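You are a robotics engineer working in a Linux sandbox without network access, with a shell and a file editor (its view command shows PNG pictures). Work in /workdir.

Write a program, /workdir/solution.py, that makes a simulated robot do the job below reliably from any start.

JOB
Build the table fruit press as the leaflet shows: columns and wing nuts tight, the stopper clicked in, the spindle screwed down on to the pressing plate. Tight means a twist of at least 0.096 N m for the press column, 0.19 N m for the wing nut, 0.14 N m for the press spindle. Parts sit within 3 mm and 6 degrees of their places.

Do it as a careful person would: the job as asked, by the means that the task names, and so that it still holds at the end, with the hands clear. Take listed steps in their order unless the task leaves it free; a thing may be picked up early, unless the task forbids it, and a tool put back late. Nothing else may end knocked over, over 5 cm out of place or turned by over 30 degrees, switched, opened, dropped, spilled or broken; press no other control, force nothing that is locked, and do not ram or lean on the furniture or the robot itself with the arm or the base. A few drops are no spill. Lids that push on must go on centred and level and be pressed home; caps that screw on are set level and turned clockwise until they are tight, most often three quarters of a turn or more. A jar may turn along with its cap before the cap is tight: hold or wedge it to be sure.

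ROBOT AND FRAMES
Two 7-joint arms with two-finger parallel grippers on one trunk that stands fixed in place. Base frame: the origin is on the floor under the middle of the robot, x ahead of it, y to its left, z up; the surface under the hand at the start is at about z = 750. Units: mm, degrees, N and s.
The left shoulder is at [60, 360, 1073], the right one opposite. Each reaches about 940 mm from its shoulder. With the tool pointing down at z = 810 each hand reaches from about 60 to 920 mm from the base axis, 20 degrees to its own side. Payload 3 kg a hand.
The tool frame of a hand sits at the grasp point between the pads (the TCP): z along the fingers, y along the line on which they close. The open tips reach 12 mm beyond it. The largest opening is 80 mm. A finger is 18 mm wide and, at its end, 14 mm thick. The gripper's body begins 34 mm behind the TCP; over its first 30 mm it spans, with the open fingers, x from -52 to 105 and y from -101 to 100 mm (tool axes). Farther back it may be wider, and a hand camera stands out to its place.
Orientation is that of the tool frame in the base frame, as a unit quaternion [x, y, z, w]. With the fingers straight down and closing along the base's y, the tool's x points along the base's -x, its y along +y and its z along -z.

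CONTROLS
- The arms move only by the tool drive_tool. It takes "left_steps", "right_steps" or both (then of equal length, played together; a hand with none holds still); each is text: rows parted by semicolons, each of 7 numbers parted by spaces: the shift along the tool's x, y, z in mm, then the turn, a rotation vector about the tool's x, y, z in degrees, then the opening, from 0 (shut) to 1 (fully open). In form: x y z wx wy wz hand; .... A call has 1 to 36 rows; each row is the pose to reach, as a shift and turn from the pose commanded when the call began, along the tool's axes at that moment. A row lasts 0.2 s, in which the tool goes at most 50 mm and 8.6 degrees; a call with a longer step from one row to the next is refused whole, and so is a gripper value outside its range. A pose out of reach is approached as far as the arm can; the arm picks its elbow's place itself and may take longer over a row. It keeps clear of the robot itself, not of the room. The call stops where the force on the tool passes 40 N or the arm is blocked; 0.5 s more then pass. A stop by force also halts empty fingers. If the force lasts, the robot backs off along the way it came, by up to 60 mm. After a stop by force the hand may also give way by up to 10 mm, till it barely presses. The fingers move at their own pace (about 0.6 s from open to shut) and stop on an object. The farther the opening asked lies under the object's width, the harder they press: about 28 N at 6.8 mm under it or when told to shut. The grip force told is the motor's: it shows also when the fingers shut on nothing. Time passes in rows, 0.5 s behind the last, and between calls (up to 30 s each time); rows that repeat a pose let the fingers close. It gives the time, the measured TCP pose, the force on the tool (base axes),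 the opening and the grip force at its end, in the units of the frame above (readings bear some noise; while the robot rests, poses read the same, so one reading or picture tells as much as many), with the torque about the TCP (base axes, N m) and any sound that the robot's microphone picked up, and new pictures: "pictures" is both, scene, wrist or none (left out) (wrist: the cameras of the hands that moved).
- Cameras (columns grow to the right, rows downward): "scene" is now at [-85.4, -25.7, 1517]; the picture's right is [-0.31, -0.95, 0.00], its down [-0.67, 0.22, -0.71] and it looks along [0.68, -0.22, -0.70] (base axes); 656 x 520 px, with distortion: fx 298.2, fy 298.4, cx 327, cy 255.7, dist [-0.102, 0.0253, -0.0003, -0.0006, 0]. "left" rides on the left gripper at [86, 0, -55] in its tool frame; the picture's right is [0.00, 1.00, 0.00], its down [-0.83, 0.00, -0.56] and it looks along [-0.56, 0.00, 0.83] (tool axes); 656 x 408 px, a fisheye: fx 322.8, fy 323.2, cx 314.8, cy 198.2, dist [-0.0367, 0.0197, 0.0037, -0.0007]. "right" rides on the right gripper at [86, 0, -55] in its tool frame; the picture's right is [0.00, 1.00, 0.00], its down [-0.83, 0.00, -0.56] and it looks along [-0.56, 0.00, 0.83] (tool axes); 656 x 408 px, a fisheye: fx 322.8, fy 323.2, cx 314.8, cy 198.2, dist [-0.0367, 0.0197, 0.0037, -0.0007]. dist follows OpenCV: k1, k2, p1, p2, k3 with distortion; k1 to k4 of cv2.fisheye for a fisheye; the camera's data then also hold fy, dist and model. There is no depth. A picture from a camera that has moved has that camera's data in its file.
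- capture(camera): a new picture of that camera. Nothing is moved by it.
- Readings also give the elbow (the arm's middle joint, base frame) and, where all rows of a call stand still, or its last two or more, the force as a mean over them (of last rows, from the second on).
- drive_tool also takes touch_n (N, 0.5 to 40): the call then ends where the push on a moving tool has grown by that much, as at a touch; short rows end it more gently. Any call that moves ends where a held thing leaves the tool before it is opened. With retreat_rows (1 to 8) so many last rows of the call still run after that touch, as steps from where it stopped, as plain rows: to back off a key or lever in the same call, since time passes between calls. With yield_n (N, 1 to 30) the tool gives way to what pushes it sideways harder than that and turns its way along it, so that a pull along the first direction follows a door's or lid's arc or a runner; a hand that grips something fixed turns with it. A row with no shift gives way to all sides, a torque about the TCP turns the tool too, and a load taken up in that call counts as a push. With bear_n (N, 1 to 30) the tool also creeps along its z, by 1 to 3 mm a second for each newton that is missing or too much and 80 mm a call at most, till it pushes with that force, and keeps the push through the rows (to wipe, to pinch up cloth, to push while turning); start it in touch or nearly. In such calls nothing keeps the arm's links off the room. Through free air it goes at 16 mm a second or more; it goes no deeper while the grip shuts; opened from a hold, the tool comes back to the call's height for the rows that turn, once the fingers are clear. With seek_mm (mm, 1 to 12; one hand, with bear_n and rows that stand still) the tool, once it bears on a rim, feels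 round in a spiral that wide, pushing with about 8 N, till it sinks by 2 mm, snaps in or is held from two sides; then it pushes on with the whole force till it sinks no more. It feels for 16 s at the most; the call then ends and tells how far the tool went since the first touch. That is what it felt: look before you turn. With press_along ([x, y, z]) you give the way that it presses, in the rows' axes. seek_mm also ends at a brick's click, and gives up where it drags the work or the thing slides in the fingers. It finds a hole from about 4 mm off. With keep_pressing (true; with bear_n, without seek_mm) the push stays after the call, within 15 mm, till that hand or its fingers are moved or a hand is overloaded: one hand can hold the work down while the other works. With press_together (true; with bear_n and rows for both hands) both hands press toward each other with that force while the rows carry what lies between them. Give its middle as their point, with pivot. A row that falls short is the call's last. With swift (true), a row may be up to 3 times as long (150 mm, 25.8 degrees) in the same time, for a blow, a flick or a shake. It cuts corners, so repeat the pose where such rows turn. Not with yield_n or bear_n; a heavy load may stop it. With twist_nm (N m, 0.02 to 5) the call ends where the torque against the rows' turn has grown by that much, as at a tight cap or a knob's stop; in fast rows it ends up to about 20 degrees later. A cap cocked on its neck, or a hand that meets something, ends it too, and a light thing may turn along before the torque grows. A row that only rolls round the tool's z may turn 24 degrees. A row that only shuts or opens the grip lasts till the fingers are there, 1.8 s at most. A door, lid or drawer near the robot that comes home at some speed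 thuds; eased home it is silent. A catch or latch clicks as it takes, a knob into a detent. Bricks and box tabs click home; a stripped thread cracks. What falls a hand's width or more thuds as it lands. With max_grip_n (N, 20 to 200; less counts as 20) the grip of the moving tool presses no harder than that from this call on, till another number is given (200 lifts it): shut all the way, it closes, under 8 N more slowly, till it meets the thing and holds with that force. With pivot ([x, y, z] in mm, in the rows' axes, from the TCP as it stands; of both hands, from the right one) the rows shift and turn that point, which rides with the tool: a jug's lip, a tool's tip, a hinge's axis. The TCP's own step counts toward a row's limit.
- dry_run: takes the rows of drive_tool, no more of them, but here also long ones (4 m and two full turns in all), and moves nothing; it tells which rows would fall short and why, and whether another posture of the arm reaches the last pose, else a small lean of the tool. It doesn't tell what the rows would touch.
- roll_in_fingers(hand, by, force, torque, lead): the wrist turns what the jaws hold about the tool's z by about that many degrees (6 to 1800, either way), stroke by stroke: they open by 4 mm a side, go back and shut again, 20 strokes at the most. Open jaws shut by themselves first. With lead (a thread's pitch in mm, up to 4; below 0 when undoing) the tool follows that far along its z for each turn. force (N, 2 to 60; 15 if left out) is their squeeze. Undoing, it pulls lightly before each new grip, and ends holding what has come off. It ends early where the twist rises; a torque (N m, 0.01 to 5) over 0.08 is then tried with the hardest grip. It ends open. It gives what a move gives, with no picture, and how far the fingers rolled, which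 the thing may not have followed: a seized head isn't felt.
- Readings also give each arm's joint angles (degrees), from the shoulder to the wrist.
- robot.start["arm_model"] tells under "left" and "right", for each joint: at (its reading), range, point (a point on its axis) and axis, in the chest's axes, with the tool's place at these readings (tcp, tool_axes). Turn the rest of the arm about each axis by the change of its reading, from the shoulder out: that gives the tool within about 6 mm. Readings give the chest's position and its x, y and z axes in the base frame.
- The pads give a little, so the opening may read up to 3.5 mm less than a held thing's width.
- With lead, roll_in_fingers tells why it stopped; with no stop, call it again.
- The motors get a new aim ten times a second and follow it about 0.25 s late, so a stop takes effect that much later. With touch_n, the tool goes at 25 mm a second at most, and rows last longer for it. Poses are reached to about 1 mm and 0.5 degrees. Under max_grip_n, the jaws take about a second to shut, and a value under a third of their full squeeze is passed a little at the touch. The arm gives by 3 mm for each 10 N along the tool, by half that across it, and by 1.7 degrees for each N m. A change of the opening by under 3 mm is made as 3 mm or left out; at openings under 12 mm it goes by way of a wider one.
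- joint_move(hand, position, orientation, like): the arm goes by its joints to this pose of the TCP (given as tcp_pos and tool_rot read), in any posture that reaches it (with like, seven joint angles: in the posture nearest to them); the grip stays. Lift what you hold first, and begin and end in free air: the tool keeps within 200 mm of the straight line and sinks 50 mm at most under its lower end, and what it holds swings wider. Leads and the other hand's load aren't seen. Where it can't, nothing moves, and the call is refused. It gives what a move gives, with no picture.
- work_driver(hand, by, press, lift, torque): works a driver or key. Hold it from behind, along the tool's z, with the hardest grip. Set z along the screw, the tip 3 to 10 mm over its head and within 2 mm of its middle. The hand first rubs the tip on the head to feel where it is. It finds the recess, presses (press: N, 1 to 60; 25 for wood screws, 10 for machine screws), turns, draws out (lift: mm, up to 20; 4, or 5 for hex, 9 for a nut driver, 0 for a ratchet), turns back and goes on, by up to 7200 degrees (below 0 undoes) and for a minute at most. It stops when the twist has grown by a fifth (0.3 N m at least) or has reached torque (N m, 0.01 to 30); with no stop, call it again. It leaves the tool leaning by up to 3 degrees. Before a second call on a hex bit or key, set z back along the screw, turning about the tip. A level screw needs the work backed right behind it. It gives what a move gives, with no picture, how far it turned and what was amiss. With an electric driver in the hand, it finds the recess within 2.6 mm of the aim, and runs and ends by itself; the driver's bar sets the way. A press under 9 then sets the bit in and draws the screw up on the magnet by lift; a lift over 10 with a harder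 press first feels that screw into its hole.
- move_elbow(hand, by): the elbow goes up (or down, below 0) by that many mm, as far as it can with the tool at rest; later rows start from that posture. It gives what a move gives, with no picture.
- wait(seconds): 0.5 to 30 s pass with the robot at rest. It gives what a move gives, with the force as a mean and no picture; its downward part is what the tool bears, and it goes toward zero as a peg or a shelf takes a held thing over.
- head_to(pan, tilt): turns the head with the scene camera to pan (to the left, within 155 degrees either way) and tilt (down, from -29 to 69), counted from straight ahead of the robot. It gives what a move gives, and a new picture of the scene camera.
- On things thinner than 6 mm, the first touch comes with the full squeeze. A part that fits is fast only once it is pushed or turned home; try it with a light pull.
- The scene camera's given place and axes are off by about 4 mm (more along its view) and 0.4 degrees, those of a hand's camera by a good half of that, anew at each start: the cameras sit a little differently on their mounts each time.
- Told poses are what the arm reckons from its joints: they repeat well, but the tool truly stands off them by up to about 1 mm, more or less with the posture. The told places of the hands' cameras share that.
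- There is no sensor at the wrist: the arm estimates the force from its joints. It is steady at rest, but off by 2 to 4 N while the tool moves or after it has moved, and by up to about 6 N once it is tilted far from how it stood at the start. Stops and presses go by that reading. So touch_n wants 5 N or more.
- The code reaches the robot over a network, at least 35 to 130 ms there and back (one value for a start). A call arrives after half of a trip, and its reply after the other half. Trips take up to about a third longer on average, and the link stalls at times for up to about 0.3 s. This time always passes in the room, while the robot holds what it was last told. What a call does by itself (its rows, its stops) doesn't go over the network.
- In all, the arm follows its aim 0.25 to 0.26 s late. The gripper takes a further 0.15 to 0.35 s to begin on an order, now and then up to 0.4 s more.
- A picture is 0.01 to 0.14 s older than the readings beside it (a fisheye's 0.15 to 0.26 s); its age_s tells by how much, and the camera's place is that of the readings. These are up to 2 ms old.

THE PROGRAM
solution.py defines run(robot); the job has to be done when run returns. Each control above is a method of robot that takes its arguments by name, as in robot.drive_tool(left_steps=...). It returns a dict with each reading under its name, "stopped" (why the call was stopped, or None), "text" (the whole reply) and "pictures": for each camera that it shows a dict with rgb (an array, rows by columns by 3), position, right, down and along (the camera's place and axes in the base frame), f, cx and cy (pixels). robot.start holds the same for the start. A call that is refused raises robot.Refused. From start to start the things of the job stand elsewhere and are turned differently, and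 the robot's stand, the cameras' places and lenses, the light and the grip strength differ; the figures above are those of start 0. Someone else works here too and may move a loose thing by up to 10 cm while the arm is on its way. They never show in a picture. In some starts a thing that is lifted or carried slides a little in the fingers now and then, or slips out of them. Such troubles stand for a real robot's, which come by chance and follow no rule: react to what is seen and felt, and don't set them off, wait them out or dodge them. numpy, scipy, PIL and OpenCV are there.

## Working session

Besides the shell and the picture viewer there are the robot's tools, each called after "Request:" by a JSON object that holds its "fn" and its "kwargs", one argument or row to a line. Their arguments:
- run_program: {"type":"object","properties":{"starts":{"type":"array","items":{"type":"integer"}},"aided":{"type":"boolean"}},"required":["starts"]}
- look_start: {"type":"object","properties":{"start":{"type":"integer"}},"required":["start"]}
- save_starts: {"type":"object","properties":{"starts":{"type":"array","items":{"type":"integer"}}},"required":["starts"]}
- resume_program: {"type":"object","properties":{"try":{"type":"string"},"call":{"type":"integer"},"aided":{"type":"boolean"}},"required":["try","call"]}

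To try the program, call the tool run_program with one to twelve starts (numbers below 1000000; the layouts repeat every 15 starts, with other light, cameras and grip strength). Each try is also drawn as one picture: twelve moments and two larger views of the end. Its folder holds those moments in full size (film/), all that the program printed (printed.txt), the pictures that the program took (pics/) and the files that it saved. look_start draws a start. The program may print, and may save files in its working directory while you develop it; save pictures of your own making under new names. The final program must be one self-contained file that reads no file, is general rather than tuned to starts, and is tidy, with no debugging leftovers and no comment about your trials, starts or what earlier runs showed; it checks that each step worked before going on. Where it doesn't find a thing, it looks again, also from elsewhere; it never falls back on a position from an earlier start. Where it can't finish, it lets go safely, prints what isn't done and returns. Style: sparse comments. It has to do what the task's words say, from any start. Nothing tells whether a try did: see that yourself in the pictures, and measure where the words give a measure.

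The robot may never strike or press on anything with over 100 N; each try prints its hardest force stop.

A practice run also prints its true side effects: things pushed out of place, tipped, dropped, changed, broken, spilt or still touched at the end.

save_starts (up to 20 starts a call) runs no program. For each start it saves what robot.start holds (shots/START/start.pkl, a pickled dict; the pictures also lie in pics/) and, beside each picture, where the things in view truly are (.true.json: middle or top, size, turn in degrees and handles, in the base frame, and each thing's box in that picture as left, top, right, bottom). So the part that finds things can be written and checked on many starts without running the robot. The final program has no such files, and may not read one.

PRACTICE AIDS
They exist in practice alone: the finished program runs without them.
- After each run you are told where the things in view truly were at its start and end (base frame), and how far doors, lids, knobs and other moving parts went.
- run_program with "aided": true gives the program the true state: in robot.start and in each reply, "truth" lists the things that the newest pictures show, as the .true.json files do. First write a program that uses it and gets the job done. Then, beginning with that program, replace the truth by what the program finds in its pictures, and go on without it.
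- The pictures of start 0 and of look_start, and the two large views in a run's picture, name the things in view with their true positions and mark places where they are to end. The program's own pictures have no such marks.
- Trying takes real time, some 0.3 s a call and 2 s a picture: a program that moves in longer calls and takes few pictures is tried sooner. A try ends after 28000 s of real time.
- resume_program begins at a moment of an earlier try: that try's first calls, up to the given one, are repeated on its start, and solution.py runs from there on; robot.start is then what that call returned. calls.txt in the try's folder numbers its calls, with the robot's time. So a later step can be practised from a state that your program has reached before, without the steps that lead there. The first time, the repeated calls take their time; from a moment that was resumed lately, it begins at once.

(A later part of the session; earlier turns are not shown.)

Request:
{"fn": "run_program", "kwargs": {
  "starts": [320,335,350,365,380,395,322,326,328,337]
}}

```text
start 320: the program ran to its end; ended at 249 s after 136 calls; force stops 0; side effects: none; picture: runs/028_start320/film.png
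truly, at the start (base frame, mm): basket slat middle [652.0, 212.0, 808.0], turned 0.0 degrees; basket slat middle [652.0, 166.0, 808.0], turned 0.0 degrees; basket slat middle [652.0, 120.0, 808.0], turned 0.0 degrees; basket slat middle [652.0, 74.0, 808.0], turned 0.0 degrees; basket slat middle [652.0, 28.0, 808.0], turned 0.0 degrees; basket slat middle [708.0, 212.0, 808.0], turned 0.0 degrees; basket slat middle [708.0, 166.0, 808.0], turned 0.0 degrees; basket slat middle [708.0, 120.0, 808.0], turned 0.0 degrees; basket slat middle [708.0, 74.0, 808.0], turned 0.0 degrees; basket slat middle [708.0, 28.0, 808.0], turned 0.0 degrees; basket hoop middle [827.0, 233.0, 771.0], turned 142.0 degrees; pressing plate middle [911.0, -512.0, 811.0], turned -164.0 degrees; cross bar middle [880.0, -160.0, 783.0], turned -90.0 degrees; drain stopper middle [751.0, -529.0, 770.0], turned -110.0 degrees; press column middle [715.0, -350.0, 825.0], turned -90.0 degrees; press column middle [780.0, -350.0, 825.0], turned -90.0 degrees
truly, at the end (base frame, mm): basket slat middle [652.0, 212.0, 808.0], turned 0.0 degrees; basket slat middle [652.0, 166.0, 808.0], turned 0.0 degrees; basket slat middle [652.0, 120.0, 808.0], turned 0.0 degrees; basket slat middle [652.0, 74.0, 808.0], turned 0.0 degrees; basket slat middle [652.0, 28.0, 808.0], turned 0.0 degrees; basket slat middle [708.0, 212.0, 808.0], turned 0.0 degrees; basket slat middle [708.0, 166.0, 808.0], turned 0.0 degrees; basket slat middle [708.0, 120.0, 808.0], turned 0.0 degrees; basket slat middle [708.0, 74.0, 808.0], turned 0.0 degrees; basket slat middle [708.0, 28.0, 808.0], turned 0.0 degrees; basket hoop middle [827.0, 233.0, 771.0], turned 142.0 degrees; pressing plate middle [911.0, -512.0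, 811.0], turned -164.0 degrees; cross bar middle [880.0, -160.0, 783.0], turned -90.0 degrees; drain stopper middle [751.0, -529.0, 771.0], turned -110.0 degrees; press column middle [715.0, -350.0, 825.0], turned -90.0 degrees; press column middle [780.0, -350.0, 825.0], turned -90.0 degrees
151 nut: it turned in the fingers
247 nut (array([ 813.2, -516.3,  771. ]), np.float64(0.0001390605107854827))

start 335: the program ran to its end; ended at 234 s after 137 calls; force stops 0; side effects: none; picture: runs/028_start335/film.png
truly, at the start (base frame, mm): basket slat middle [652.0, 212.0, 808.0], turned 0.0 degrees; basket slat middle [652.0, 166.0, 808.0], turned 0.0 degrees; basket slat middle [652.0, 120.0, 808.0], turned 0.0 degrees; basket slat middle [652.0, 74.0, 808.0], turned 0.0 degrees; basket slat middle [652.0, 28.0, 808.0], turned 0.0 degrees; basket slat middle [708.0, 212.0, 808.0], turned 0.0 degrees; basket slat middle [708.0, 166.0, 808.0], turned 0.0 degrees; basket slat middle [708.0, 120.0, 808.0], turned 0.0 degrees; basket slat middle [708.0, 74.0, 808.0], turned 0.0 degrees; basket slat middle [708.0, 28.0, 808.0], turned 0.0 degrees; basket hoop middle [827.0, 233.0, 771.0], turned 142.0 degrees; pressing plate middle [911.0, -512.0, 811.0], turned -164.0 degrees; cross bar middle [880.0, -160.0, 783.0], turned -90.0 degrees; drain stopper middle [751.0, -529.0, 770.0], turned -110.0 degrees; press column middle [715.0, -350.0, 825.0], turned -90.0 degrees; press column middle [780.0, -350.0, 825.0], turned -90.0 degrees
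truly, at the end (base frame, mm): basket slat middle [652.0, 212.0, 808.0], turned 0.0 degrees; basket slat middle [652.0, 166.0, 808.0], turned 0.0 degrees; basket slat middle [652.0, 120.0, 808.0], turned 0.0 degrees; basket slat middle [652.0, 74.0, 808.0], turned 0.0 degrees; basket slat middle [652.0, 28.0, 808.0], turned 0.0 degrees; basket slat middle [708.0, 212.0, 808.0], turned 0.0 degrees; basket slat middle [708.0, 166.0, 808.0], turned 0.0 degrees; basket slat middle [708.0, 120.0, 808.0], turned 0.0 degrees; basket slat middle [708.0, 74.0, 808.0], turned 0.0 degrees; basket slat middle [708.0, 28.0, 808.0], turned 0.0 degrees; basket hoop middle [827.0, 233.0, 771.0], turned 142.0 degrees; pressing plate middle [911.0, -512.0, 811.0], turned -164.0 degrees; cross bar middle [880.0, -160.0, 783.0], turned -90.0 degrees; drain stopper middle [751.0, -529.0, 770.0], turned -110.0 degrees; press column middle [715.0, -350.0, 825.0], turned -90.0 degrees; press column middle [780.0, -350.0, 825.0], turned -90.0 degrees
155 nut: it left the fingers
232 nut (array([ 813.7, -515.3,  771.1]), np.float64(3.577040540776657e-05))

start 350: the program ran to its end; ended at 173 s after 88 calls; force stops 0; side effects: none; picture: runs/028_start350/film.png
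truly, at the start (base frame, mm): basket slat middle [652.0, 212.0, 808.0], turned 0.0 degrees; basket slat middle [652.0, 166.0, 808.0], turned 0.0 degrees; basket slat middle [652.0, 120.0, 808.0], turned 0.0 degrees; basket slat middle [652.0, 74.0, 808.0], turned 0.0 degrees; basket slat middle [652.0, 28.0, 808.0], turned 0.0 degrees; basket slat middle [708.0, 212.0, 808.0], turned 0.0 degrees; basket slat middle [708.0, 166.0, 808.0], turned 0.0 degrees; basket slat middle [708.0, 120.0, 808.0], turned 0.0 degrees; basket slat middle [708.0, 74.0, 808.0], turned 0.0 degrees; basket slat middle [708.0, 28.0, 808.0], turned 0.0 degrees; basket hoop middle [827.0, 233.0, 771.0], turned 142.0 degrees; pressing plate middle [911.0, -512.0, 811.0], turned -164.0 degrees; cross bar middle [880.0, -160.0, 783.0], turned -90.0 degrees; drain stopper middle [751.0, -529.0, 770.0], turned -110.0 degrees; press column middle [715.0, -350.0, 825.0], turned -90.0 degrees; press column middle [780.0, -350.0, 825.0], turned -90.0 degrees
truly, at the end (base frame, mm): basket slat middle [652.0, 212.0, 808.0], turned 0.0 degrees; basket slat middle [652.0, 166.0, 808.0], turned 0.0 degrees; basket slat middle [652.0, 120.0, 808.0], turned 0.0 degrees; basket slat middle [652.0, 74.0, 808.0], turned 0.0 degrees; basket slat middle [652.0, 28.0, 808.0], turned 0.0 degrees; basket slat middle [708.0, 212.0, 808.0], turned 0.0 degrees; basket slat middle [708.0, 166.0, 808.0], turned 0.0 degrees; basket slat middle [708.0, 120.0, 808.0], turned 0.0 degrees; basket slat middle [708.0, 74.0, 808.0], turned 0.0 degrees; basket slat middle [708.0, 28.0, 808.0], turned 0.0 degrees; basket hoop middle [827.0, 233.0, 771.0], turned 142.0 degrees; pressing plate middle [911.0, -512.0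, 811.0], turned -164.0 degrees; cross bar middle [880.0, -160.0, 783.0], turned -90.0 degrees; drain stopper middle [751.0, -529.0, 770.0], turned -110.0 degrees; press column middle [715.0, -350.0, 825.0], turned -90.0 degrees; press column middle [780.0, -350.0, 825.0], turned -90.0 degrees
172 nut (array([ 746.4, -624. ,  759.4]), np.float64(7.932115394873468e-05))

start 365: the program ran to its end; ended at 145 s after 88 calls; force stops 0; side effects: none; picture: runs/028_start365/film.png
truly, at the start (base frame, mm): basket slat middle [652.0, 212.0, 808.0], turned 0.0 degrees; basket slat middle [652.0, 166.0, 808.0], turned 0.0 degrees; basket slat middle [652.0, 120.0, 808.0], turned 0.0 degrees; basket slat middle [652.0, 74.0, 808.0], turned 0.0 degrees; basket slat middle [652.0, 28.0, 808.0], turned 0.0 degrees; basket slat middle [708.0, 212.0, 808.0], turned 0.0 degrees; basket slat middle [708.0, 166.0, 808.0], turned 0.0 degrees; basket slat middle [708.0, 120.0, 808.0], turned 0.0 degrees; basket slat middle [708.0, 74.0, 808.0], turned 0.0 degrees; basket slat middle [708.0, 28.0, 808.0], turned 0.0 degrees; basket hoop middle [827.0, 233.0, 771.0], turned 142.0 degrees; pressing plate middle [911.0, -512.0, 811.0], turned -164.0 degrees; cross bar middle [880.0, -160.0, 783.0], turned -90.0 degrees; drain stopper middle [750.0, -530.0, 770.0], turned -110.0 degrees; press column middle [715.0, -350.0, 825.0], turned -90.0 degrees; press column middle [780.0, -350.0, 825.0], turned -90.0 degrees
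truly, at the end (base frame, mm): basket slat middle [652.0, 212.0, 808.0], turned 0.0 degrees; basket slat middle [652.0, 166.0, 808.0], turned 0.0 degrees; basket slat middle [652.0, 120.0, 808.0], turned 0.0 degrees; basket slat middle [652.0, 74.0, 808.0], turned 0.0 degrees; basket slat middle [652.0, 28.0, 808.0], turned 0.0 degrees; basket slat middle [708.0, 212.0, 808.0], turned 0.0 degrees; basket slat middle [708.0, 166.0, 808.0], turned 0.0 degrees; basket slat middle [708.0, 120.0, 808.0], turned 0.0 degrees; basket slat middle [708.0, 74.0, 808.0], turned 0.0 degrees; basket slat middle [708.0, 28.0, 808.0], turned 0.0 degrees; basket hoop middle [827.0, 233.0, 771.0], turned 142.0 degrees; pressing plate middle [911.0, -512.0, 811.0], turned -164.0 degrees; cross bar middle [880.0, -160.0, 783.0], turned -90.0 degrees; drain stopper middle [750.0, -530.0, 770.0], turned -110.0 degrees; press column middle [715.0, -350.0, 825.0], turned -90.0 degrees; press column middle [780.0, -350.0, 825.0], turned -90.0 degrees
143 nut (array([ 745.9, -621.3,  759.5]), np.float64(7.918442910471367e-05))

start 380: the program ran to its end; ended at 463 s after 212 calls; force stops 0; side effects: tp nut1 on the floor; picture: runs/028_start380/film.png
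truly, at the start (base frame, mm): basket slat middle [652.0, 212.0, 808.0], turned 0.0 degrees; basket slat middle [652.0, 166.0, 808.0], turned 0.0 degrees; basket slat middle [652.0, 120.0, 808.0], turned 0.0 degrees; basket slat middle [652.0, 74.0, 808.0], turned 0.0 degrees; basket slat middle [652.0, 28.0, 808.0], turned 0.0 degrees; basket slat middle [708.0, 212.0, 808.0], turned 0.0 degrees; basket slat middle [708.0, 166.0, 808.0], turned 0.0 degrees; basket slat middle [708.0, 120.0, 808.0], turned 0.0 degrees; basket slat middle [708.0, 74.0, 808.0], turned 0.0 degrees; basket slat middle [708.0, 28.0, 808.0], turned 0.0 degrees; basket hoop middle [827.0, 233.0, 771.0], turned 142.0 degrees; pressing plate middle [911.0, -512.0, 811.0], turned -164.0 degrees; cross bar middle [880.0, -160.0, 783.0], turned -90.0 degrees; drain stopper middle [750.0, -530.0, 770.0], turned -110.0 degrees; press column middle [715.0, -350.0, 825.0], turned -90.0 degrees; press column middle [780.0, -350.0, 825.0], turned -90.0 degrees
truly, at the end (base frame, mm): basket slat middle [652.0, 212.0, 808.0], turned 0.0 degrees; basket slat middle [652.0, 166.0, 808.0], turned 0.0 degrees; basket slat middle [652.0, 120.0, 808.0], turned 0.0 degrees; basket slat middle [652.0, 74.0, 808.0], turned 0.0 degrees; basket slat middle [652.0, 28.0, 808.0], turned 0.0 degrees; basket slat middle [708.0, 212.0, 808.0], turned 0.0 degrees; basket slat middle [708.0, 166.0, 808.0], turned 0.0 degrees; basket slat middle [708.0, 120.0, 808.0], turned 0.0 degrees; basket slat middle [708.0, 74.0, 808.0], turned 0.0 degrees; basket slat middle [708.0, 28.0, 808.0], turned 0.0 degrees; basket hoop middle [827.0, 233.0, 771.0], turned 142.0 degrees; pressing plate middle [911.0, -512.0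, 811.0], turned -164.0 degrees; cross bar middle [880.0, -160.0, 783.0], turned -90.0 degrees; drain stopper middle [750.0, -530.0, 770.0], turned -110.0 degrees; press column middle [715.0, -350.0, 825.0], turned -90.0 degrees; press column middle [780.0, -350.0, 825.0], turned -90.0 degrees
134 nut: it left the fingers
462 nut (array([ 894.1, -160.3,  771.7]), np.float64(92.31676232977448))

start 395: the program ran to its end; ended at 168 s after 105 calls; force stops 0; side effects: none; picture: runs/028_start395/film.png
truly, at the start (base frame, mm): basket slat middle [652.0, 212.0, 808.0], turned 0.0 degrees; basket slat middle [652.0, 166.0, 808.0], turned 0.0 degrees; basket slat middle [652.0, 120.0, 808.0], turned 0.0 degrees; basket slat middle [652.0, 74.0, 808.0], turned 0.0 degrees; basket slat middle [652.0, 28.0, 808.0], turned 0.0 degrees; basket slat middle [708.0, 212.0, 808.0], turned 0.0 degrees; basket slat middle [708.0, 166.0, 808.0], turned 0.0 degrees; basket slat middle [708.0, 120.0, 808.0], turned 0.0 degrees; basket slat middle [708.0, 74.0, 808.0], turned 0.0 degrees; basket slat middle [708.0, 28.0, 808.0], turned 0.0 degrees; basket hoop middle [827.0, 233.0, 771.0], turned 142.0 degrees; pressing plate middle [911.0, -512.0, 811.0], turned -164.0 degrees; cross bar middle [880.0, -160.0, 783.0], turned -90.0 degrees; drain stopper middle [751.0, -529.0, 770.0], turned -110.0 degrees; press column middle [715.0, -350.0, 825.0], turned -90.0 degrees; press column middle [780.0, -350.0, 825.0], turned -90.0 degrees
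truly, at the end (base frame, mm): basket slat middle [652.0, 212.0, 808.0], turned 0.0 degrees; basket slat middle [652.0, 166.0, 808.0], turned 0.0 degrees; basket slat middle [652.0, 120.0, 808.0], turned 0.0 degrees; basket slat middle [652.0, 74.0, 808.0], turned 0.0 degrees; basket slat middle [652.0, 28.0, 808.0], turned 0.0 degrees; basket slat middle [708.0, 212.0, 808.0], turned 0.0 degrees; basket slat middle [708.0, 166.0, 808.0], turned 0.0 degrees; basket slat middle [708.0, 120.0, 808.0], turned 0.0 degrees; basket slat middle [708.0, 74.0, 808.0], turned 0.0 degrees; basket slat middle [708.0, 28.0, 808.0], turned 0.0 degrees; basket hoop middle [827.0, 233.0, 771.0], turned 142.0 degrees; pressing plate middle [911.0, -512.0, 811.0], turned -164.0 degrees; cross bar middle [880.0, -160.0, 783.0], turned -90.0 degrees; drain stopper middle [751.0, -529.0, 771.0], turned -110.0 degrees; press column middle [715.0, -350.0, 825.0], turned -90.0 degrees; press column middle [780.0, -350.0, 825.0], turned -90.0 degrees
121 nut: it turned in the fingers
167 nut (array([ 777.9, -621.6,  760.1]), np.float64(4.6144663053578355e-05))

start 322: the program ran to its end; ended at 184 s after 109 calls; force stops 0; side effects: none; picture: runs/028_start322/film.png
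truly, at the start (base frame, mm): basket slat middle [552.0, 312.0, 808.0], turned 0.0 degrees; basket slat middle [552.0, 266.0, 808.0], turned 0.0 degrees; basket slat middle [552.0, 220.0, 808.0], turned 0.0 degrees; basket slat middle [552.0, 174.0, 808.0], turned 0.0 degrees; basket slat middle [552.0, 128.0, 808.0], turned 0.0 degrees; basket slat middle [608.0, 312.0, 808.0], turned 0.0 degrees; basket slat middle [608.0, 266.0, 808.0], turned 0.0 degrees; basket slat middle [608.0, 220.0, 808.0], turned 0.0 degrees; basket slat middle [608.0, 174.0, 808.0], turned 0.0 degrees; basket slat middle [608.0, 128.0, 808.0], turned 0.0 degrees; basket hoop middle [737.0, 219.0, 771.0], turned -44.0 degrees; pressing plate middle [723.0, -430.0, 811.0], turned -177.0 degrees; cross bar middle [780.0, -60.0, 783.0], turned -90.0 degrees; drain stopper middle [722.0, -283.0, 770.0], turned -7.0 degrees; press column middle [615.0, -250.0, 825.0], turned -90.0 degrees; press column middle [680.0, -250.0, 825.0], turned -90.0 degrees
truly, at the end (base frame, mm): basket slat middle [552.0, 312.0, 808.0], turned 0.0 degrees; basket slat middle [552.0, 266.0, 808.0], turned 0.0 degrees; basket slat middle [552.0, 220.0, 808.0], turned 0.0 degrees; basket slat middle [552.0, 174.0, 808.0], turned 0.0 degrees; basket slat middle [552.0, 128.0, 808.0], turned 0.0 degrees; basket slat middle [608.0, 312.0, 808.0], turned 0.0 degrees; basket slat middle [608.0, 266.0, 808.0], turned 0.0 degrees; basket slat middle [608.0, 220.0, 808.0], turned 0.0 degrees; basket slat middle [608.0, 174.0, 808.0], turned 0.0 degrees; basket slat middle [608.0, 128.0, 808.0], turned 0.0 degrees; basket hoop middle [737.0, 219.0, 771.0], turned -44.0 degrees; pressing plate middle [723.0, -430.0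, 811.0], turned -177.0 degrees; cross bar middle [780.0, -60.0, 783.0], turned -90.0 degrees; drain stopper middle [722.0, -283.0, 770.0], turned -7.0 degrees; press column middle [615.0, -250.0, 825.0], turned -90.0 degrees; press column middle [680.0, -250.0, 825.0], turned -90.0 degrees
160 nut (array([ 645.1, -450.9,  772. ]), np.float64(6.69833322366462e-05))

start 326: the program ran to its end; ended at 152 s after 107 calls; force stops 0; side effects: none; picture: runs/028_start326/film.png
truly, at the start (base frame, mm): basket slat middle [552.0, 262.0, 808.0], turned 0.0 degrees; basket slat middle [552.0, 216.0, 808.0], turned 0.0 degrees; basket slat middle [552.0, 170.0, 808.0], turned 0.0 degrees; basket slat middle [552.0, 124.0, 808.0], turned 0.0 degrees; basket slat middle [552.0, 78.0, 808.0], turned 0.0 degrees; basket slat middle [608.0, 262.0, 808.0], turned 0.0 degrees; basket slat middle [608.0, 216.0, 808.0], turned 0.0 degrees; basket slat middle [608.0, 170.0, 808.0], turned 0.0 degrees; basket slat middle [608.0, 124.0, 808.0], turned 0.0 degrees; basket slat middle [608.0, 78.0, 808.0], turned 0.0 degrees; basket hoop middle [825.0, 237.0, 771.0], turned -124.0 degrees; pressing plate middle [723.0, -419.0, 811.0], turned -151.0 degrees; cross bar middle [780.0, -110.0, 783.0], turned -90.0 degrees; drain stopper middle [587.0, -544.0, 758.0], turned -58.0 degrees; press column middle [615.0, -300.0, 825.0], turned -90.0 degrees; press column middle [680.0, -300.0, 825.0], turned -90.0 degrees
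truly, at the end (base frame, mm): basket slat middle [552.0, 262.0, 808.0], turned 0.0 degrees; basket slat middle [552.0, 216.0, 808.0], turned 0.0 degrees; basket slat middle [552.0, 170.0, 808.0], turned 0.0 degrees; basket slat middle [552.0, 124.0, 808.0], turned 0.0 degrees; basket slat middle [552.0, 78.0, 808.0], turned 0.0 degrees; basket slat middle [608.0, 262.0, 808.0], turned 0.0 degrees; basket slat middle [608.0, 216.0, 808.0], turned 0.0 degrees; basket slat middle [608.0, 170.0, 808.0], turned 0.0 degrees; basket slat middle [608.0, 124.0, 808.0], turned 0.0 degrees; basket slat middle [608.0, 78.0, 808.0], turned 0.0 degrees; basket hoop middle [825.0, 237.0, 771.0], turned -124.0 degrees; pressing plate middle [723.0, -419.0, 811.0], turned -151.0 degrees; cross bar middle [780.0, -110.0, 783.0], turned -90.0 degrees; drain stopper middle [587.0, -544.0, 758.0], turned -58.0 degrees; press column middle [615.0, -300.0, 825.0], turned -90.0 degrees; press column middle [680.0, -300.0, 825.0], turned -90.0 degrees
151 nut (array([ 653.5, -501.6,  771.8]), np.float64(7.487381955633421e-05))

start 328: the program ran to its end; ended at 161 s after 90 calls; force stops 0; side effects: none; picture: runs/028_start328/film.png
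truly, at the start (base frame, mm): basket slat middle [602.0, 362.0, 808.0], turned 0.0 degrees; basket slat middle [602.0, 316.0, 808.0], turned 0.0 degrees; basket slat middle [602.0, 270.0, 808.0], turned 0.0 degrees; basket slat middle [602.0, 224.0, 808.0], turned 0.0 degrees; basket slat middle [602.0, 178.0, 808.0], turned 0.0 degrees; basket slat middle [658.0, 362.0, 808.0], turned 0.0 degrees; basket slat middle [658.0, 316.0, 808.0], turned 0.0 degrees; basket slat middle [658.0, 270.0, 808.0], turned 0.0 degrees; basket slat middle [658.0, 224.0, 808.0], turned 0.0 degrees; basket slat middle [658.0, 178.0, 808.0], turned 0.0 degrees; basket hoop middle [838.0, 385.0, 768.0], turned -88.0 degrees; pressing plate middle [658.0, -410.0, 811.0], turned 10.0 degrees; cross bar middle [830.0, -10.0, 783.0], turned -90.0 degrees; drain stopper middle [516.0, 66.0, 758.0], turned 159.0 degrees; press column middle [665.0, -200.0, 825.0], turned -90.0 degrees; press column middle [730.0, -200.0, 825.0], turned -90.0 degrees
truly, at the end (base frame, mm): basket slat middle [602.0, 362.0, 808.0], turned 0.0 degrees; basket slat middle [602.0, 316.0, 808.0], turned 0.0 degrees; basket slat middle [602.0, 270.0, 808.0], turned 0.0 degrees; basket slat middle [602.0, 224.0, 808.0], turned 0.0 degrees; basket slat middle [602.0, 178.0, 808.0], turned 0.0 degrees; basket slat middle [658.0, 362.0, 808.0], turned 0.0 degrees; basket slat middle [658.0, 316.0, 808.0], turned 0.0 degrees; basket slat middle [658.0, 270.0, 808.0], turned 0.0 degrees; basket slat middle [658.0, 224.0, 808.0], turned 0.0 degrees; basket slat middle [658.0, 178.0, 808.0], turned 0.0 degrees; basket hoop middle [838.0, 385.0, 768.0], turned -88.0 degrees; pressing plate middle [658.0, -410.0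, 811.0], turned 10.0 degrees; cross bar middle [830.0, -10.0, 783.0], turned -90.0 degrees; drain stopper middle [516.0, 66.0, 758.0], turned 159.0 degrees; press column middle [665.0, -200.0, 825.0], turned -90.0 degrees; press column middle [730.0, -200.0, 825.0], turned -90.0 degrees
160 nut (array([ 553.9, -286.3,  771.3]), np.float64(3.5031972583179897e-05))

start 337: the program ran to its end; ended at 184 s after 109 calls; force stops 0; side effects: none; picture: runs/028_start337/film.png
truly, at the start (base frame, mm): basket slat middle [552.0, 312.0, 808.0], turned 0.0 degrees; basket slat middle [552.0, 266.0, 808.0], turned 0.0 degrees; basket slat middle [552.0, 220.0, 808.0], turned 0.0 degrees; basket slat middle [552.0, 174.0, 808.0], turned 0.0 degrees; basket slat middle [552.0, 128.0, 808.0], turned 0.0 degrees; basket slat middle [608.0, 312.0, 808.0], turned 0.0 degrees; basket slat middle [608.0, 266.0, 808.0], turned 0.0 degrees; basket slat middle [608.0, 220.0, 808.0], turned 0.0 degrees; basket slat middle [608.0, 174.0, 808.0], turned 0.0 degrees; basket slat middle [608.0, 128.0, 808.0], turned 0.0 degrees; basket hoop middle [737.0, 219.0, 771.0], turned -44.0 degrees; pressing plate middle [723.0, -430.0, 811.0], turned -177.0 degrees; cross bar middle [780.0, -60.0, 783.0], turned -90.0 degrees; drain stopper middle [722.0, -284.0, 770.0], turned -7.0 degrees; press column middle [615.0, -250.0, 825.0], turned -90.0 degrees; press column middle [680.0, -250.0, 825.0], turned -90.0 degrees
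truly, at the end (base frame, mm): basket slat middle [552.0, 312.0, 808.0], turned 0.0 degrees; basket slat middle [552.0, 266.0, 808.0], turned 0.0 degrees; basket slat middle [552.0, 220.0, 808.0], turned 0.0 degrees; basket slat middle [552.0, 174.0, 808.0], turned 0.0 degrees; basket slat middle [552.0, 128.0, 808.0], turned 0.0 degrees; basket slat middle [608.0, 312.0, 808.0], turned 0.0 degrees; basket slat middle [608.0, 266.0, 808.0], turned 0.0 degrees; basket slat middle [608.0, 220.0, 808.0], turned 0.0 degrees; basket slat middle [608.0, 174.0, 808.0], turned 0.0 degrees; basket slat middle [608.0, 128.0, 808.0], turned 0.0 degrees; basket hoop middle [737.0, 219.0, 771.0], turned -44.0 degrees; pressing plate middle [723.0, -430.0, 811.0], turned -177.0 degrees; cross bar middle [780.0, -60.0, 783.0], turned -90.0 degrees; drain stopper middle [722.0, -284.0, 770.0], turned -7.0 degrees; press column middle [615.0, -250.0, 825.0], turned -90.0 degrees; press column middle [680.0, -250.0, 825.0], turned -90.0 degrees
182 nut (array([ 643.2, -453. ,  771.5]), np.float64(4.338297126717354e-05))
```

```bash
cd /workdir; for s in 320 335 350 365 380 395 322; do echo == $s; grep -h "EV.* NUT\|LEG\|PRINT\|lower_round/feel\|pick/shut\|transfer/pick\|enter/feel" runs/028_start$s/log.txt | grep -v "take_stock\|fit:pick" | sed 's/stopped in row \([0-9]*\) ([a-z]* hand): the /STOP\1 /; s/force on the tool changed by as much as.*/touch/; s/ q \[[^]]*\]//; s/  */ /g' | cut -c1-150 | head -24; done
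```

```text
== 320
 60 84.1 EV12 close_in NUT 0.22 [ 582.7 -380.8 757.1] t90.0 y-97 
 66 109.7 EV13 close_in NUT 0.27 [ 582.7 -380.9 757.1] t90.0 y-97 
 67 109.7 LEG right c13.5 R [ 570.8 -384.7 769.3] L8 Y-6 -> spot[ 740.1 -622.4 769.7] L49 Y-109 grip[ 8.9 9.9 11.4] w27.5 short7.5
 72 145.4 .r lower_round/feel n6 [ 570.7 -385. 769.1] L8 Y-6 g40.0 F [-1. -0. -0.] T0.05 
 73 150.4 .r pick/shut n17 [ 570.4 -385. 769.2] L8 Y-6 g13.6 F [-2. -1. 1.] T0.12 
 74 151.4 .r transfer/pick n2 [ 570.3 -384.9 793.1] L8 Y-6 g13.6 F [-1. 1. -2.] T0.02 
 74 151.4 PRINT nut: it turned in the fingers
 77 155.7 EV15 see_load NUT 0.09 [ 827.3 -469.5 780. ] t90.1 y-60 d[0. 0. 0.] r[0. 0. 0.] 
 79 157.8 .r enter/feel n5 [ 819.4 -480.8 781.4] L8 Y30 g13.6 F [2. 2. 1.] T0.00 STOP3 touch
 89 166.8 EV16 close_in NUT 0.30 [ 817.4 -478.9 773.6] t124.0 y-136 
 90 166.8 LEG right c22.1 R [ 808.9 -470.1 774.5] L4 Y-46 -> spot[ 816.2 -548.4 774.5] L4 Y60 grip[0. 7.6 9.6] w38.4 short6
 95 195.7 .r lower_round/feel n6 [ 808.2 -470.5 774.6] L4 Y-45 g50.4 F [-1. 1. 2.] T0.07 
 96 196.8 .r lower_round/feel n3 [ 808.6 -470.7 774.6] L4 Y-45 g50.6 F [-0. -0. 0.] T0.11 STOP3 touch
 98 201.8 .r pick/shut n17 [ 808.6 -470.4 774.6] L4 Y-45 g38.6 F [-0. 0. 0.] T0.10 
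 99 202.8 .r transfer/pick n2 [ 808.7 -470.6 798.5] L4 Y-45 g38.6 F [-1. -1. 1.] T-0.15 
 102 206.9 EV18 see_load NUT 0.09 [ 822.2 -538. 783.5] t124.1 y-30 d[0. 0. 0.] r[0. 0. 0.] 
 104 209.1 .r enter/feel n5 [ 816.3 -549. 774.7] L4 Y60 g38.6 F [-0. 2. -1.] T0.06 STOP4 touch
 112 215.9 EV19 close_in NUT 0.34 [ 821.7 -536.9 773.6] t124.0 y-29 
 113 215.9 LEG right c16.0 R [ 814.7 -549.6 776.2] L57 Y-119 -> spot[ 813.9 -517.3 779.8] L34 Y60 grip[ 0. 10.2 10.6] w38.4 short9
 118 225.9 .r lower_round/feel n6 [ 815.1 -549.2 775.9] L57 Y-119 g50.6 F [ 2. -2. 1.] T0.24 
 119 227.1 .r lower_round/feel n3 [ 815.6 -549.3 775.9] L57 Y-119 g50.6 F [ 2. -1. 1.] T0.20 STOP3 touch
 121 232.5 .r pick/shut n17 [ 814.9 -549.2 776. ] L57 Y-119 g38.6 F [ 2. -1. 0.] T0.18 
 122 233.5 .r transfer/pick n2 [ 814.5 -549.2 799.6] L57 Y-119 g38.6 F [ 3. -1. 0.] T0.20 
 125 238.0 EV21 see_load NUT 0.09 [ 815.1 -515.3 775.2] t34.1 y150 d[0. 0. 0.] r[0. 0. 0.] 
== 335
 60 82.8 EV12 close_in NUT 0.28 [ 583.6 -379.3 757.3] t90.0 y-98 
 66 113.3 EV13 close_in NUT 0.29 [ 583.6 -380.1 757.3] t90.0 y-97 
 67 113.3 LEG right c13.5 R [ 571.6 -383.9 769.5] L8 Y-6 -> spot[ 739.8 -622.2 769.8] L49 Y-109 grip[ 8.9 9.9 11.4] w27.5 short7.5
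 72 149.1 .r lower_round/feel n6 [ 572.2 -383.8 769.7] L7 Y-6 g40.0 F [ 0. -1. 0.] T0.13 
 73 153.1 .r pick/shut n17 [ 572.2 -383.7 769.8] L7 Y-6 g25.7 F [ 0. -0. 0.] T0.11 
 74 154.0 .r transfer/pick n2 [ 571.7 -384.1 794. ] L7 Y-6 g25.7 F [ 1. -1. -2.] T-0.11 
 76 155.3 PRINT nut: it left the fingers
 84 162.5 EV15 close_in NUT 0.36 [ 574. -424.7 761.8] t124.0 y-89 
 90 170.7 EV16 close_in NUT 0.34 [ 573.8 -424.6 761.8] t124.0 y-88 
 91 170.7 LEG right c23.4 R [ 561.6 -425. 762.7] L4 Y2 -> spot[ 815.9 -548.1 774.6] L4 Y60 grip[0. 7.6 9.6] w38.4 short6
 96 181.7 .r lower_round/feel n6 [ 561.5 -425.1 762.6] L4 Y2 g50.8 F [ 0. -1. 1.] T-0.03 
 97 182.8 .r lower_round/feel n3 [ 561.4 -425.1 762.6] L4 Y2 g50.8 F [ 1. -1. 1.] T0.06 STOP3 touch
 99 187.9 .r pick/shut n17 [ 561.4 -425.1 762.6] L4 Y2 g38.8 F [ 1. -1. 0.] T-0.05 
 100 188.8 .r transfer/pick n2 [ 561.6 -425.1 786.5] L4 Y2 g38.8 F [ 1. -1. -2.] T-0.07 
 103 192.9 EV18 see_load NUT 0.09 [ 822.5 -537.5 783.3] t123.8 y-30 d[0. 0. 0.] r[0. 0. 0.] 
 105 195.1 .r enter/feel n5 [ 816.2 -548.3 774.4] L4 Y60 g38.8 F [ 0. -1. 1.] T-0.12 STOP4 touch
 113 201.8 EV19 close_in NUT 0.37 [ 822.3 -536.5 773.7] t124.0 y-30 
 114 201.8 LEG right c16.0 R [ 815. -549.1 776.3] L57 Y-120 -> spot[ 813.7 -517. 779.9] L34 Y60 grip[ 0. 10.2 10.6] w38.4 short9
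 119 211.3 .r lower_round/feel n6 [ 814.5 -549. 775.7] L57 Y-120 g50.8 F [ 0. -2. 1.] T0.27 
 120 212.6 .r lower_round/feel n3 [ 815.3 -549.2 775.8] L57 Y-120 g50.8 F [ 0. -2. 1.] T0.24 STOP3 touch
 122 217.7 .r pick/shut n17 [ 815.2 -549.4 775.8] L57 Y-120 g38.8 F [ 0. -2. 1.] T0.24 
 123 218.7 .r transfer/pick n2 [ 815. -549.2 799.5] L57 Y-120 g38.8 F [-0. -2. -2.] T0.06 
 126 223.1 EV21 see_load NUT 0.09 [ 815.2 -514.9 775.3] t34.0 y150 d[0. 0. 0.] r[0. 0. 0.] 
 128 225.2 .r enter/feel n5 [ 813.4 -516.1 779.7] L33 Y60 g38.8 F [-0. -2. 1.] T0.11 STOP3 touch
== 350
 60 86.4 EV12 close_in NUT 0.26 [ 583.7 -381.3 757.5] t90.0 y-98 
 66 116.1 EV13 close_in NUT 0.30 [ 583.8 -381.2 757.5] t90.0 y-98 
 67 116.1 LEG right c13.5 R [ 571.8 -384.8 769.7] L8 Y-7 -> spot[ 739.6 -623.7 770.1] L48 Y-109 grip[ 8.9 9.9 11.4] w27.5 short7.5
 72 152.0 .r lower_round/feel n6 [ 571.6 -384.7 769.3] L7 Y-7 g40.0 F [ 2. 1. -0.] T-0.02 
 73 156.5 .r pick/shut n17 [ 571.7 -384.7 769.8] L8 Y-7 g26.0 F [1. 1. 3.] T-0.01 
 74 157.5 .r transfer/pick n2 [ 570.9 -385.6 792.8] L7 Y-7 g26.0 F [2. 0. 0.] T0.01 
 77 161.8 EV15 see_load NUT 0.09 [ 745.9 -621.7 763.7] t33.9 y177 d[0. 0. 0.] r[0. 0. 0.] 
 79 164.2 .r enter/feel n5 [ 740.1 -623.8 770.7] L49 Y-109 g25.8 F [ 2. 1. -1.] T0.23 STOP4 touch
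 87 172.0 EV16 close_in NUT 0.44 [ 746.4 -624. 749.2] t0.0 y3 
 88 172.0 LEG right c0.1 [ 746.4 -624. 762.9] L0 Y3 -> seat[730.4 -55.6 932.5] L0 Y75 grip[ 0. 0. 13.7] w16.1 short0
 88 172.0 PRINT nut (array([ 746.4, -624. , 759.4]), np.float64(7.932115394873468e-05))
== 365
 60 83.7 EV12 close_in NUT 0.29 [ 584.1 -379.9 757.6] t90.0 y-96 
 66 112.0 EV13 close_in NUT 0.35 [ 583.6 -380.3 757.6] t90.0 y-97 
 67 112.0 LEG right c13.5 R [ 571.6 -384. 769.8] L8 Y-7 -> spot[ 740.6 -622.2 770.1] L49 Y-109 grip[ 8.9 9.9 11.4] w27.5 short7.5
 72 124.8 .r lower_round/feel n6 [ 571.3 -384. 770.3] L7 Y-6 g40.0 F [ 1. -1. 1.] T0.08 
 73 129.0 .r pick/shut n17 [ 571.4 -384. 770.3] L7 Y-6 g25.7 F [ 1. -1. 1.] T0.08 
 74 129.9 .r transfer/pick n2 [ 571.1 -384.2 793.8] L7 Y-6 g25.7 F [ 0. -2. -0.] T0.08 
 77 134.2 EV15 see_load NUT 0.09 [ 746.7 -620.7 764. ] t33.9 y177 d[0. 0. 0.] r[0. 0. 0.] 
 79 136.4 .r enter/feel n5 [ 740.7 -622.1 770.9] L49 Y-109 g25.5 F [ 1. -1. -0.] T0.48 STOP4 touch
 87 143.9 EV16 close_in NUT 0.37 [ 745.9 -621.3 749.3] t0.0 y2 
 88 143.9 LEG right c0.1 [ 745.9 -621.3 763. ] L0 Y2 -> seat[729.4 -54.9 932.6] L0 Y75 grip[ 0. 0. 13.7] w16.1 short0
 88 143.9 PRINT nut (array([ 745.9, -621.3, 759.5]), np.float64(7.918442910471367e-05))
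== 380
 60 84.5 EV12 close_in NUT 0.25 [ 584.5 -381.5 757.7] t90.0 y-100 
 66 114.7 EV13 close_in NUT 0.34 [ 583.9 -381.9 757.7] t90.0 y-96 
 67 114.7 LEG right c13.5 R [ 572. -385.8 769.9] L8 Y-6 -> spot[ 739.4 -622.8 770.2] L49 Y-109 grip[ 8.9 9.9 11.4] w27.5 short7.5
 72 127.7 .r lower_round/feel n6 [ 571.8 -385.2 769.8] L7 Y-5 g40.0 F [-1. 1. 2.] T0.11 
 73 132.0 .r pick/shut n17 [ 572.7 -385. 770.4] L8 Y-5 g25.2 F [-2. -0. 3.] T0.12 
 74 133.0 .r transfer/pick n2 [ 571.4 -385.2 793.5] L7 Y-5 g25.2 F [-1. 0. -2.] T-0.11 
 76 134.3 PRINT nut: it left the fingers
 84 141.2 EV15 close_in NUT 0.21 [ 722. -471.8 803.6] t132.6 y-93 
 90 162.1 EV16 close_in NUT 0.19 [ 801.9 -347.7 767. ] t42.2 y-148 
 128 215.5 EV17 find NUT 0.11 [730.8 162.3 774.2] t124.0 y99 
 136 252.1 EV18 close_in NUT 0.19 [668.6 41.2 791.7] t124.0 y-164 
 142 275.5 EV19 close_in NUT 0.10 [660.8 66. 787.2] t90.0 y-154 
 150 313.9 EV20 close_in NUT 0.21 [ 667.6 -265.1 798.6] t132.1 y-94 
 156 334.2 EV21 close_in NUT 0.11 [ 663.4 -229.5 781.5] t124.0 y-68 
 196 395.2 EV22 find NUT 0.18 [894.9 -35.3 769.7] t90.0 y-29 
 204 427.8 EV23 close_in NUT 0.30 [ 904.1 -142.3 774.2] t93.9 y-88 
 212 462.8 EV24 close_in NUT 0.19 [ 904.3 -159.8 772.1] t92.3 y-86 
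 212 462.8 PRINT nut (array([ 894.1, -160.3, 771.7]), np.float64(92.31676232977448))
== 395
 60 81.7 EV12 close_in NUT 0.30 [ 583.3 -380.6 758.2] t90.0 y-96 
 61 81.7 LEG right c13.4 R [ 571.4 -384.5 770.4] L8 Y-6 -> spot[ 739.9 -623.1 770.7] L49 Y-109 grip[ 8.9 9.9 11.4] w27.5 short7.5
 66 115.8 .r lower_round/feel n6 [ 571.9 -384.7 770.6] L7 Y-6 g40.0 F [1. 2. 1.] T0.12 
 67 120.1 .r pick/shut n17 [ 571.9 -384.9 770.5] L7 Y-6 g9.5 F [1. 1. 1.] T0.19 
 68 121.1 .r transfer/pick n2 [ 571.5 -384.9 794.6] L7 Y-6 g9.5 F [1. 1. 0.] T0.01 
 68 121.1 PRINT nut: it turned in the fingers
 71 125.5 EV14 see_load NUT 0.09 [ 826.6 -471.4 779.3] t90.1 y-60 d[0. 0. 0.] r[0. 0. 0.] 
 73 127.8 .r enter/feel n5 [ 819.5 -481.4 781.4] L7 Y30 g9.5 F [ 1. 1. -0.] T0.08 STOP4 touch
 83 137.0 EV15 close_in NUT 0.35 [ 818.5 -488.5 770.2] t90.0 y-150 
 84 137.0 LEG right c13.7 R [ 808.3 -481.2 782.4] L8 Y-60 -> spot[ 772.4 -618.1 770.7] L49 Y-139 grip[ 8.9 9.9 11.4] w27.5 short7.5
 89 147.9 .r lower_round/feel n6 [ 809. -481.6 781.5] L7 Y-60 g39.5 F [-0. 1. 2.] T0.22 
 90 152.3 .r pick/shut n17 [ 808.9 -481.2 782.3] L8 Y-60 g25.8 F [-0. 1. 2.] T0.27 
 91 153.3 .r transfer/pick n2 [ 809. -481.4 806.6] L8 Y-60 g25.8 F [-1. 0. -0.] T-0.03 
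 94 157.1 EV17 see_load NUT 0.09 [ 777.9 -619.1 764.4] t34.0 y147 d[0. 0. 0.] r[0. 0. 0.] 
 96 159.4 .r enter/feel n5 [ 773.1 -618.6 769.7] L48 Y-139 g25.5 F [3. 1. 0.] T0.16 STOP4 touch
 104 167.1 EV18 close_in NUT 0.45 [ 777.9 -621.6 749.9] t0.0 y153 
 105 167.1 LEG right c0.2 [ 777.9 -621.6 763.6] L0 Y-27 -> seat[729.4 -55. 933. ] L0 Y75 grip[ 0. 0. 13.7] w16.1 short0
 105 167.1 PRINT nut (array([ 777.9, -621.6, 760.1]), np.float64(4.6144663053578355e-05))
== 322
 60 82.2 EV12 close_in NUT 0.35 [ 478.8 -398.1 762.6] t124.0 y-62 
 61 82.2 LEG right c25.6 R [ 468.3 -403.7 763.5] L2 Y12 -> spot[ 646.6 -447.9 775.5] L2 Y44 grip[0. 7.4 9.4] w38.4 short6
 66 98.2 .r lower_round/feel n6 [ 468.8 -404.4 763.7] L2 Y13 g50.0 F [-1. 1. 0.] T-0.12 
 67 99.3 .r lower_round/feel n3 [ 468.7 -404. 762.9] L2 Y13 g50.0 F [-1. 1. -1.] T-0.09 STOP3 touch
 69 104.3 .r pick/shut n17 [ 468.8 -404. 763. ] L2 Y13 g38.1 F [-1. 2. -1.] T-0.10 
 70 105.3 .r transfer/pick n2 [ 468.7 -404.5 786.7] L2 Y13 g38.1 F [ 0. 1. -0.] T0.14 
 73 109.1 EV14 see_load NUT 0.09 [ 652.5 -437.6 784.1] t123.8 y-30 d[0. 0. 0.] r[0. 0. 0.] 
 75 111.4 .r enter/feel n5 [ 646.7 -447.4 775.2] L2 Y44 g38.1 F [ 0. -0. -1.] T-0.10 STOP4 touch
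 83 118.3 EV15 close_in NUT 0.33 [ 653.1 -436.8 774.6] t124.0 y-32 
 86 131.5 LEG right c16.0 R [ 645.5 -449.1 777.2] L57 Y-122 -> spot[ 644.1 -452.1 780.9] L34 Y60 grip[ 0. 10.2 10.6] w38.4 short9
 91 138.3 .r lower_round/feel n6 [ 645.7 -448.7 778.1] L57 Y-122 g50.0 F [-1. 2. -2.] T-0.02 
 92 139.6 .r lower_round/feel n3 [ 646.1 -448.9 776.7] L57 Y-122 g50.0 F [ 0. 2. -3.] T-0.09 STOP3 touch
 94 145.0 .r pick/shut n17 [ 646.1 -448.9 776.7] L57 Y-122 g38.8 F [ 0. 2. -3.] T-0.06 
 95 145.9 .r transfer/pick n2 [ 645.6 -448.8 799.9] L57 Y-122 g38.8 F [-0. 2. -5.] T0.01 
 98 150.5 EV17 see_load NUT 0.09 [ 646.8 -449.1 775.7] t33.9 y150 d[0. 0. 0.] r[0. 0. 0.] 
 100 152.7 .r enter/feel n5 [ 644.9 -451.5 779.2] L33 Y60 g38.8 F [-1. 1. -3.] T-0.02 STOP3 touch
 108 160.4 EV18 close_in NUT 0.30 [ 645.1 -450.9 761.8] t0.0 y152 
 109 160.4 LEG right c0.2 [ 645.1 -450.9 775.5] L0 Y152 -> seat[ 631.2 -164.5 933.7] L0 Y60 grip[ 0. 0. 13.7] w16.1 short0
 109 160.4 PRINT nut (array([ 645.1, -450.9, 772. ]), np.float64(6.69833322366462e-05))
```

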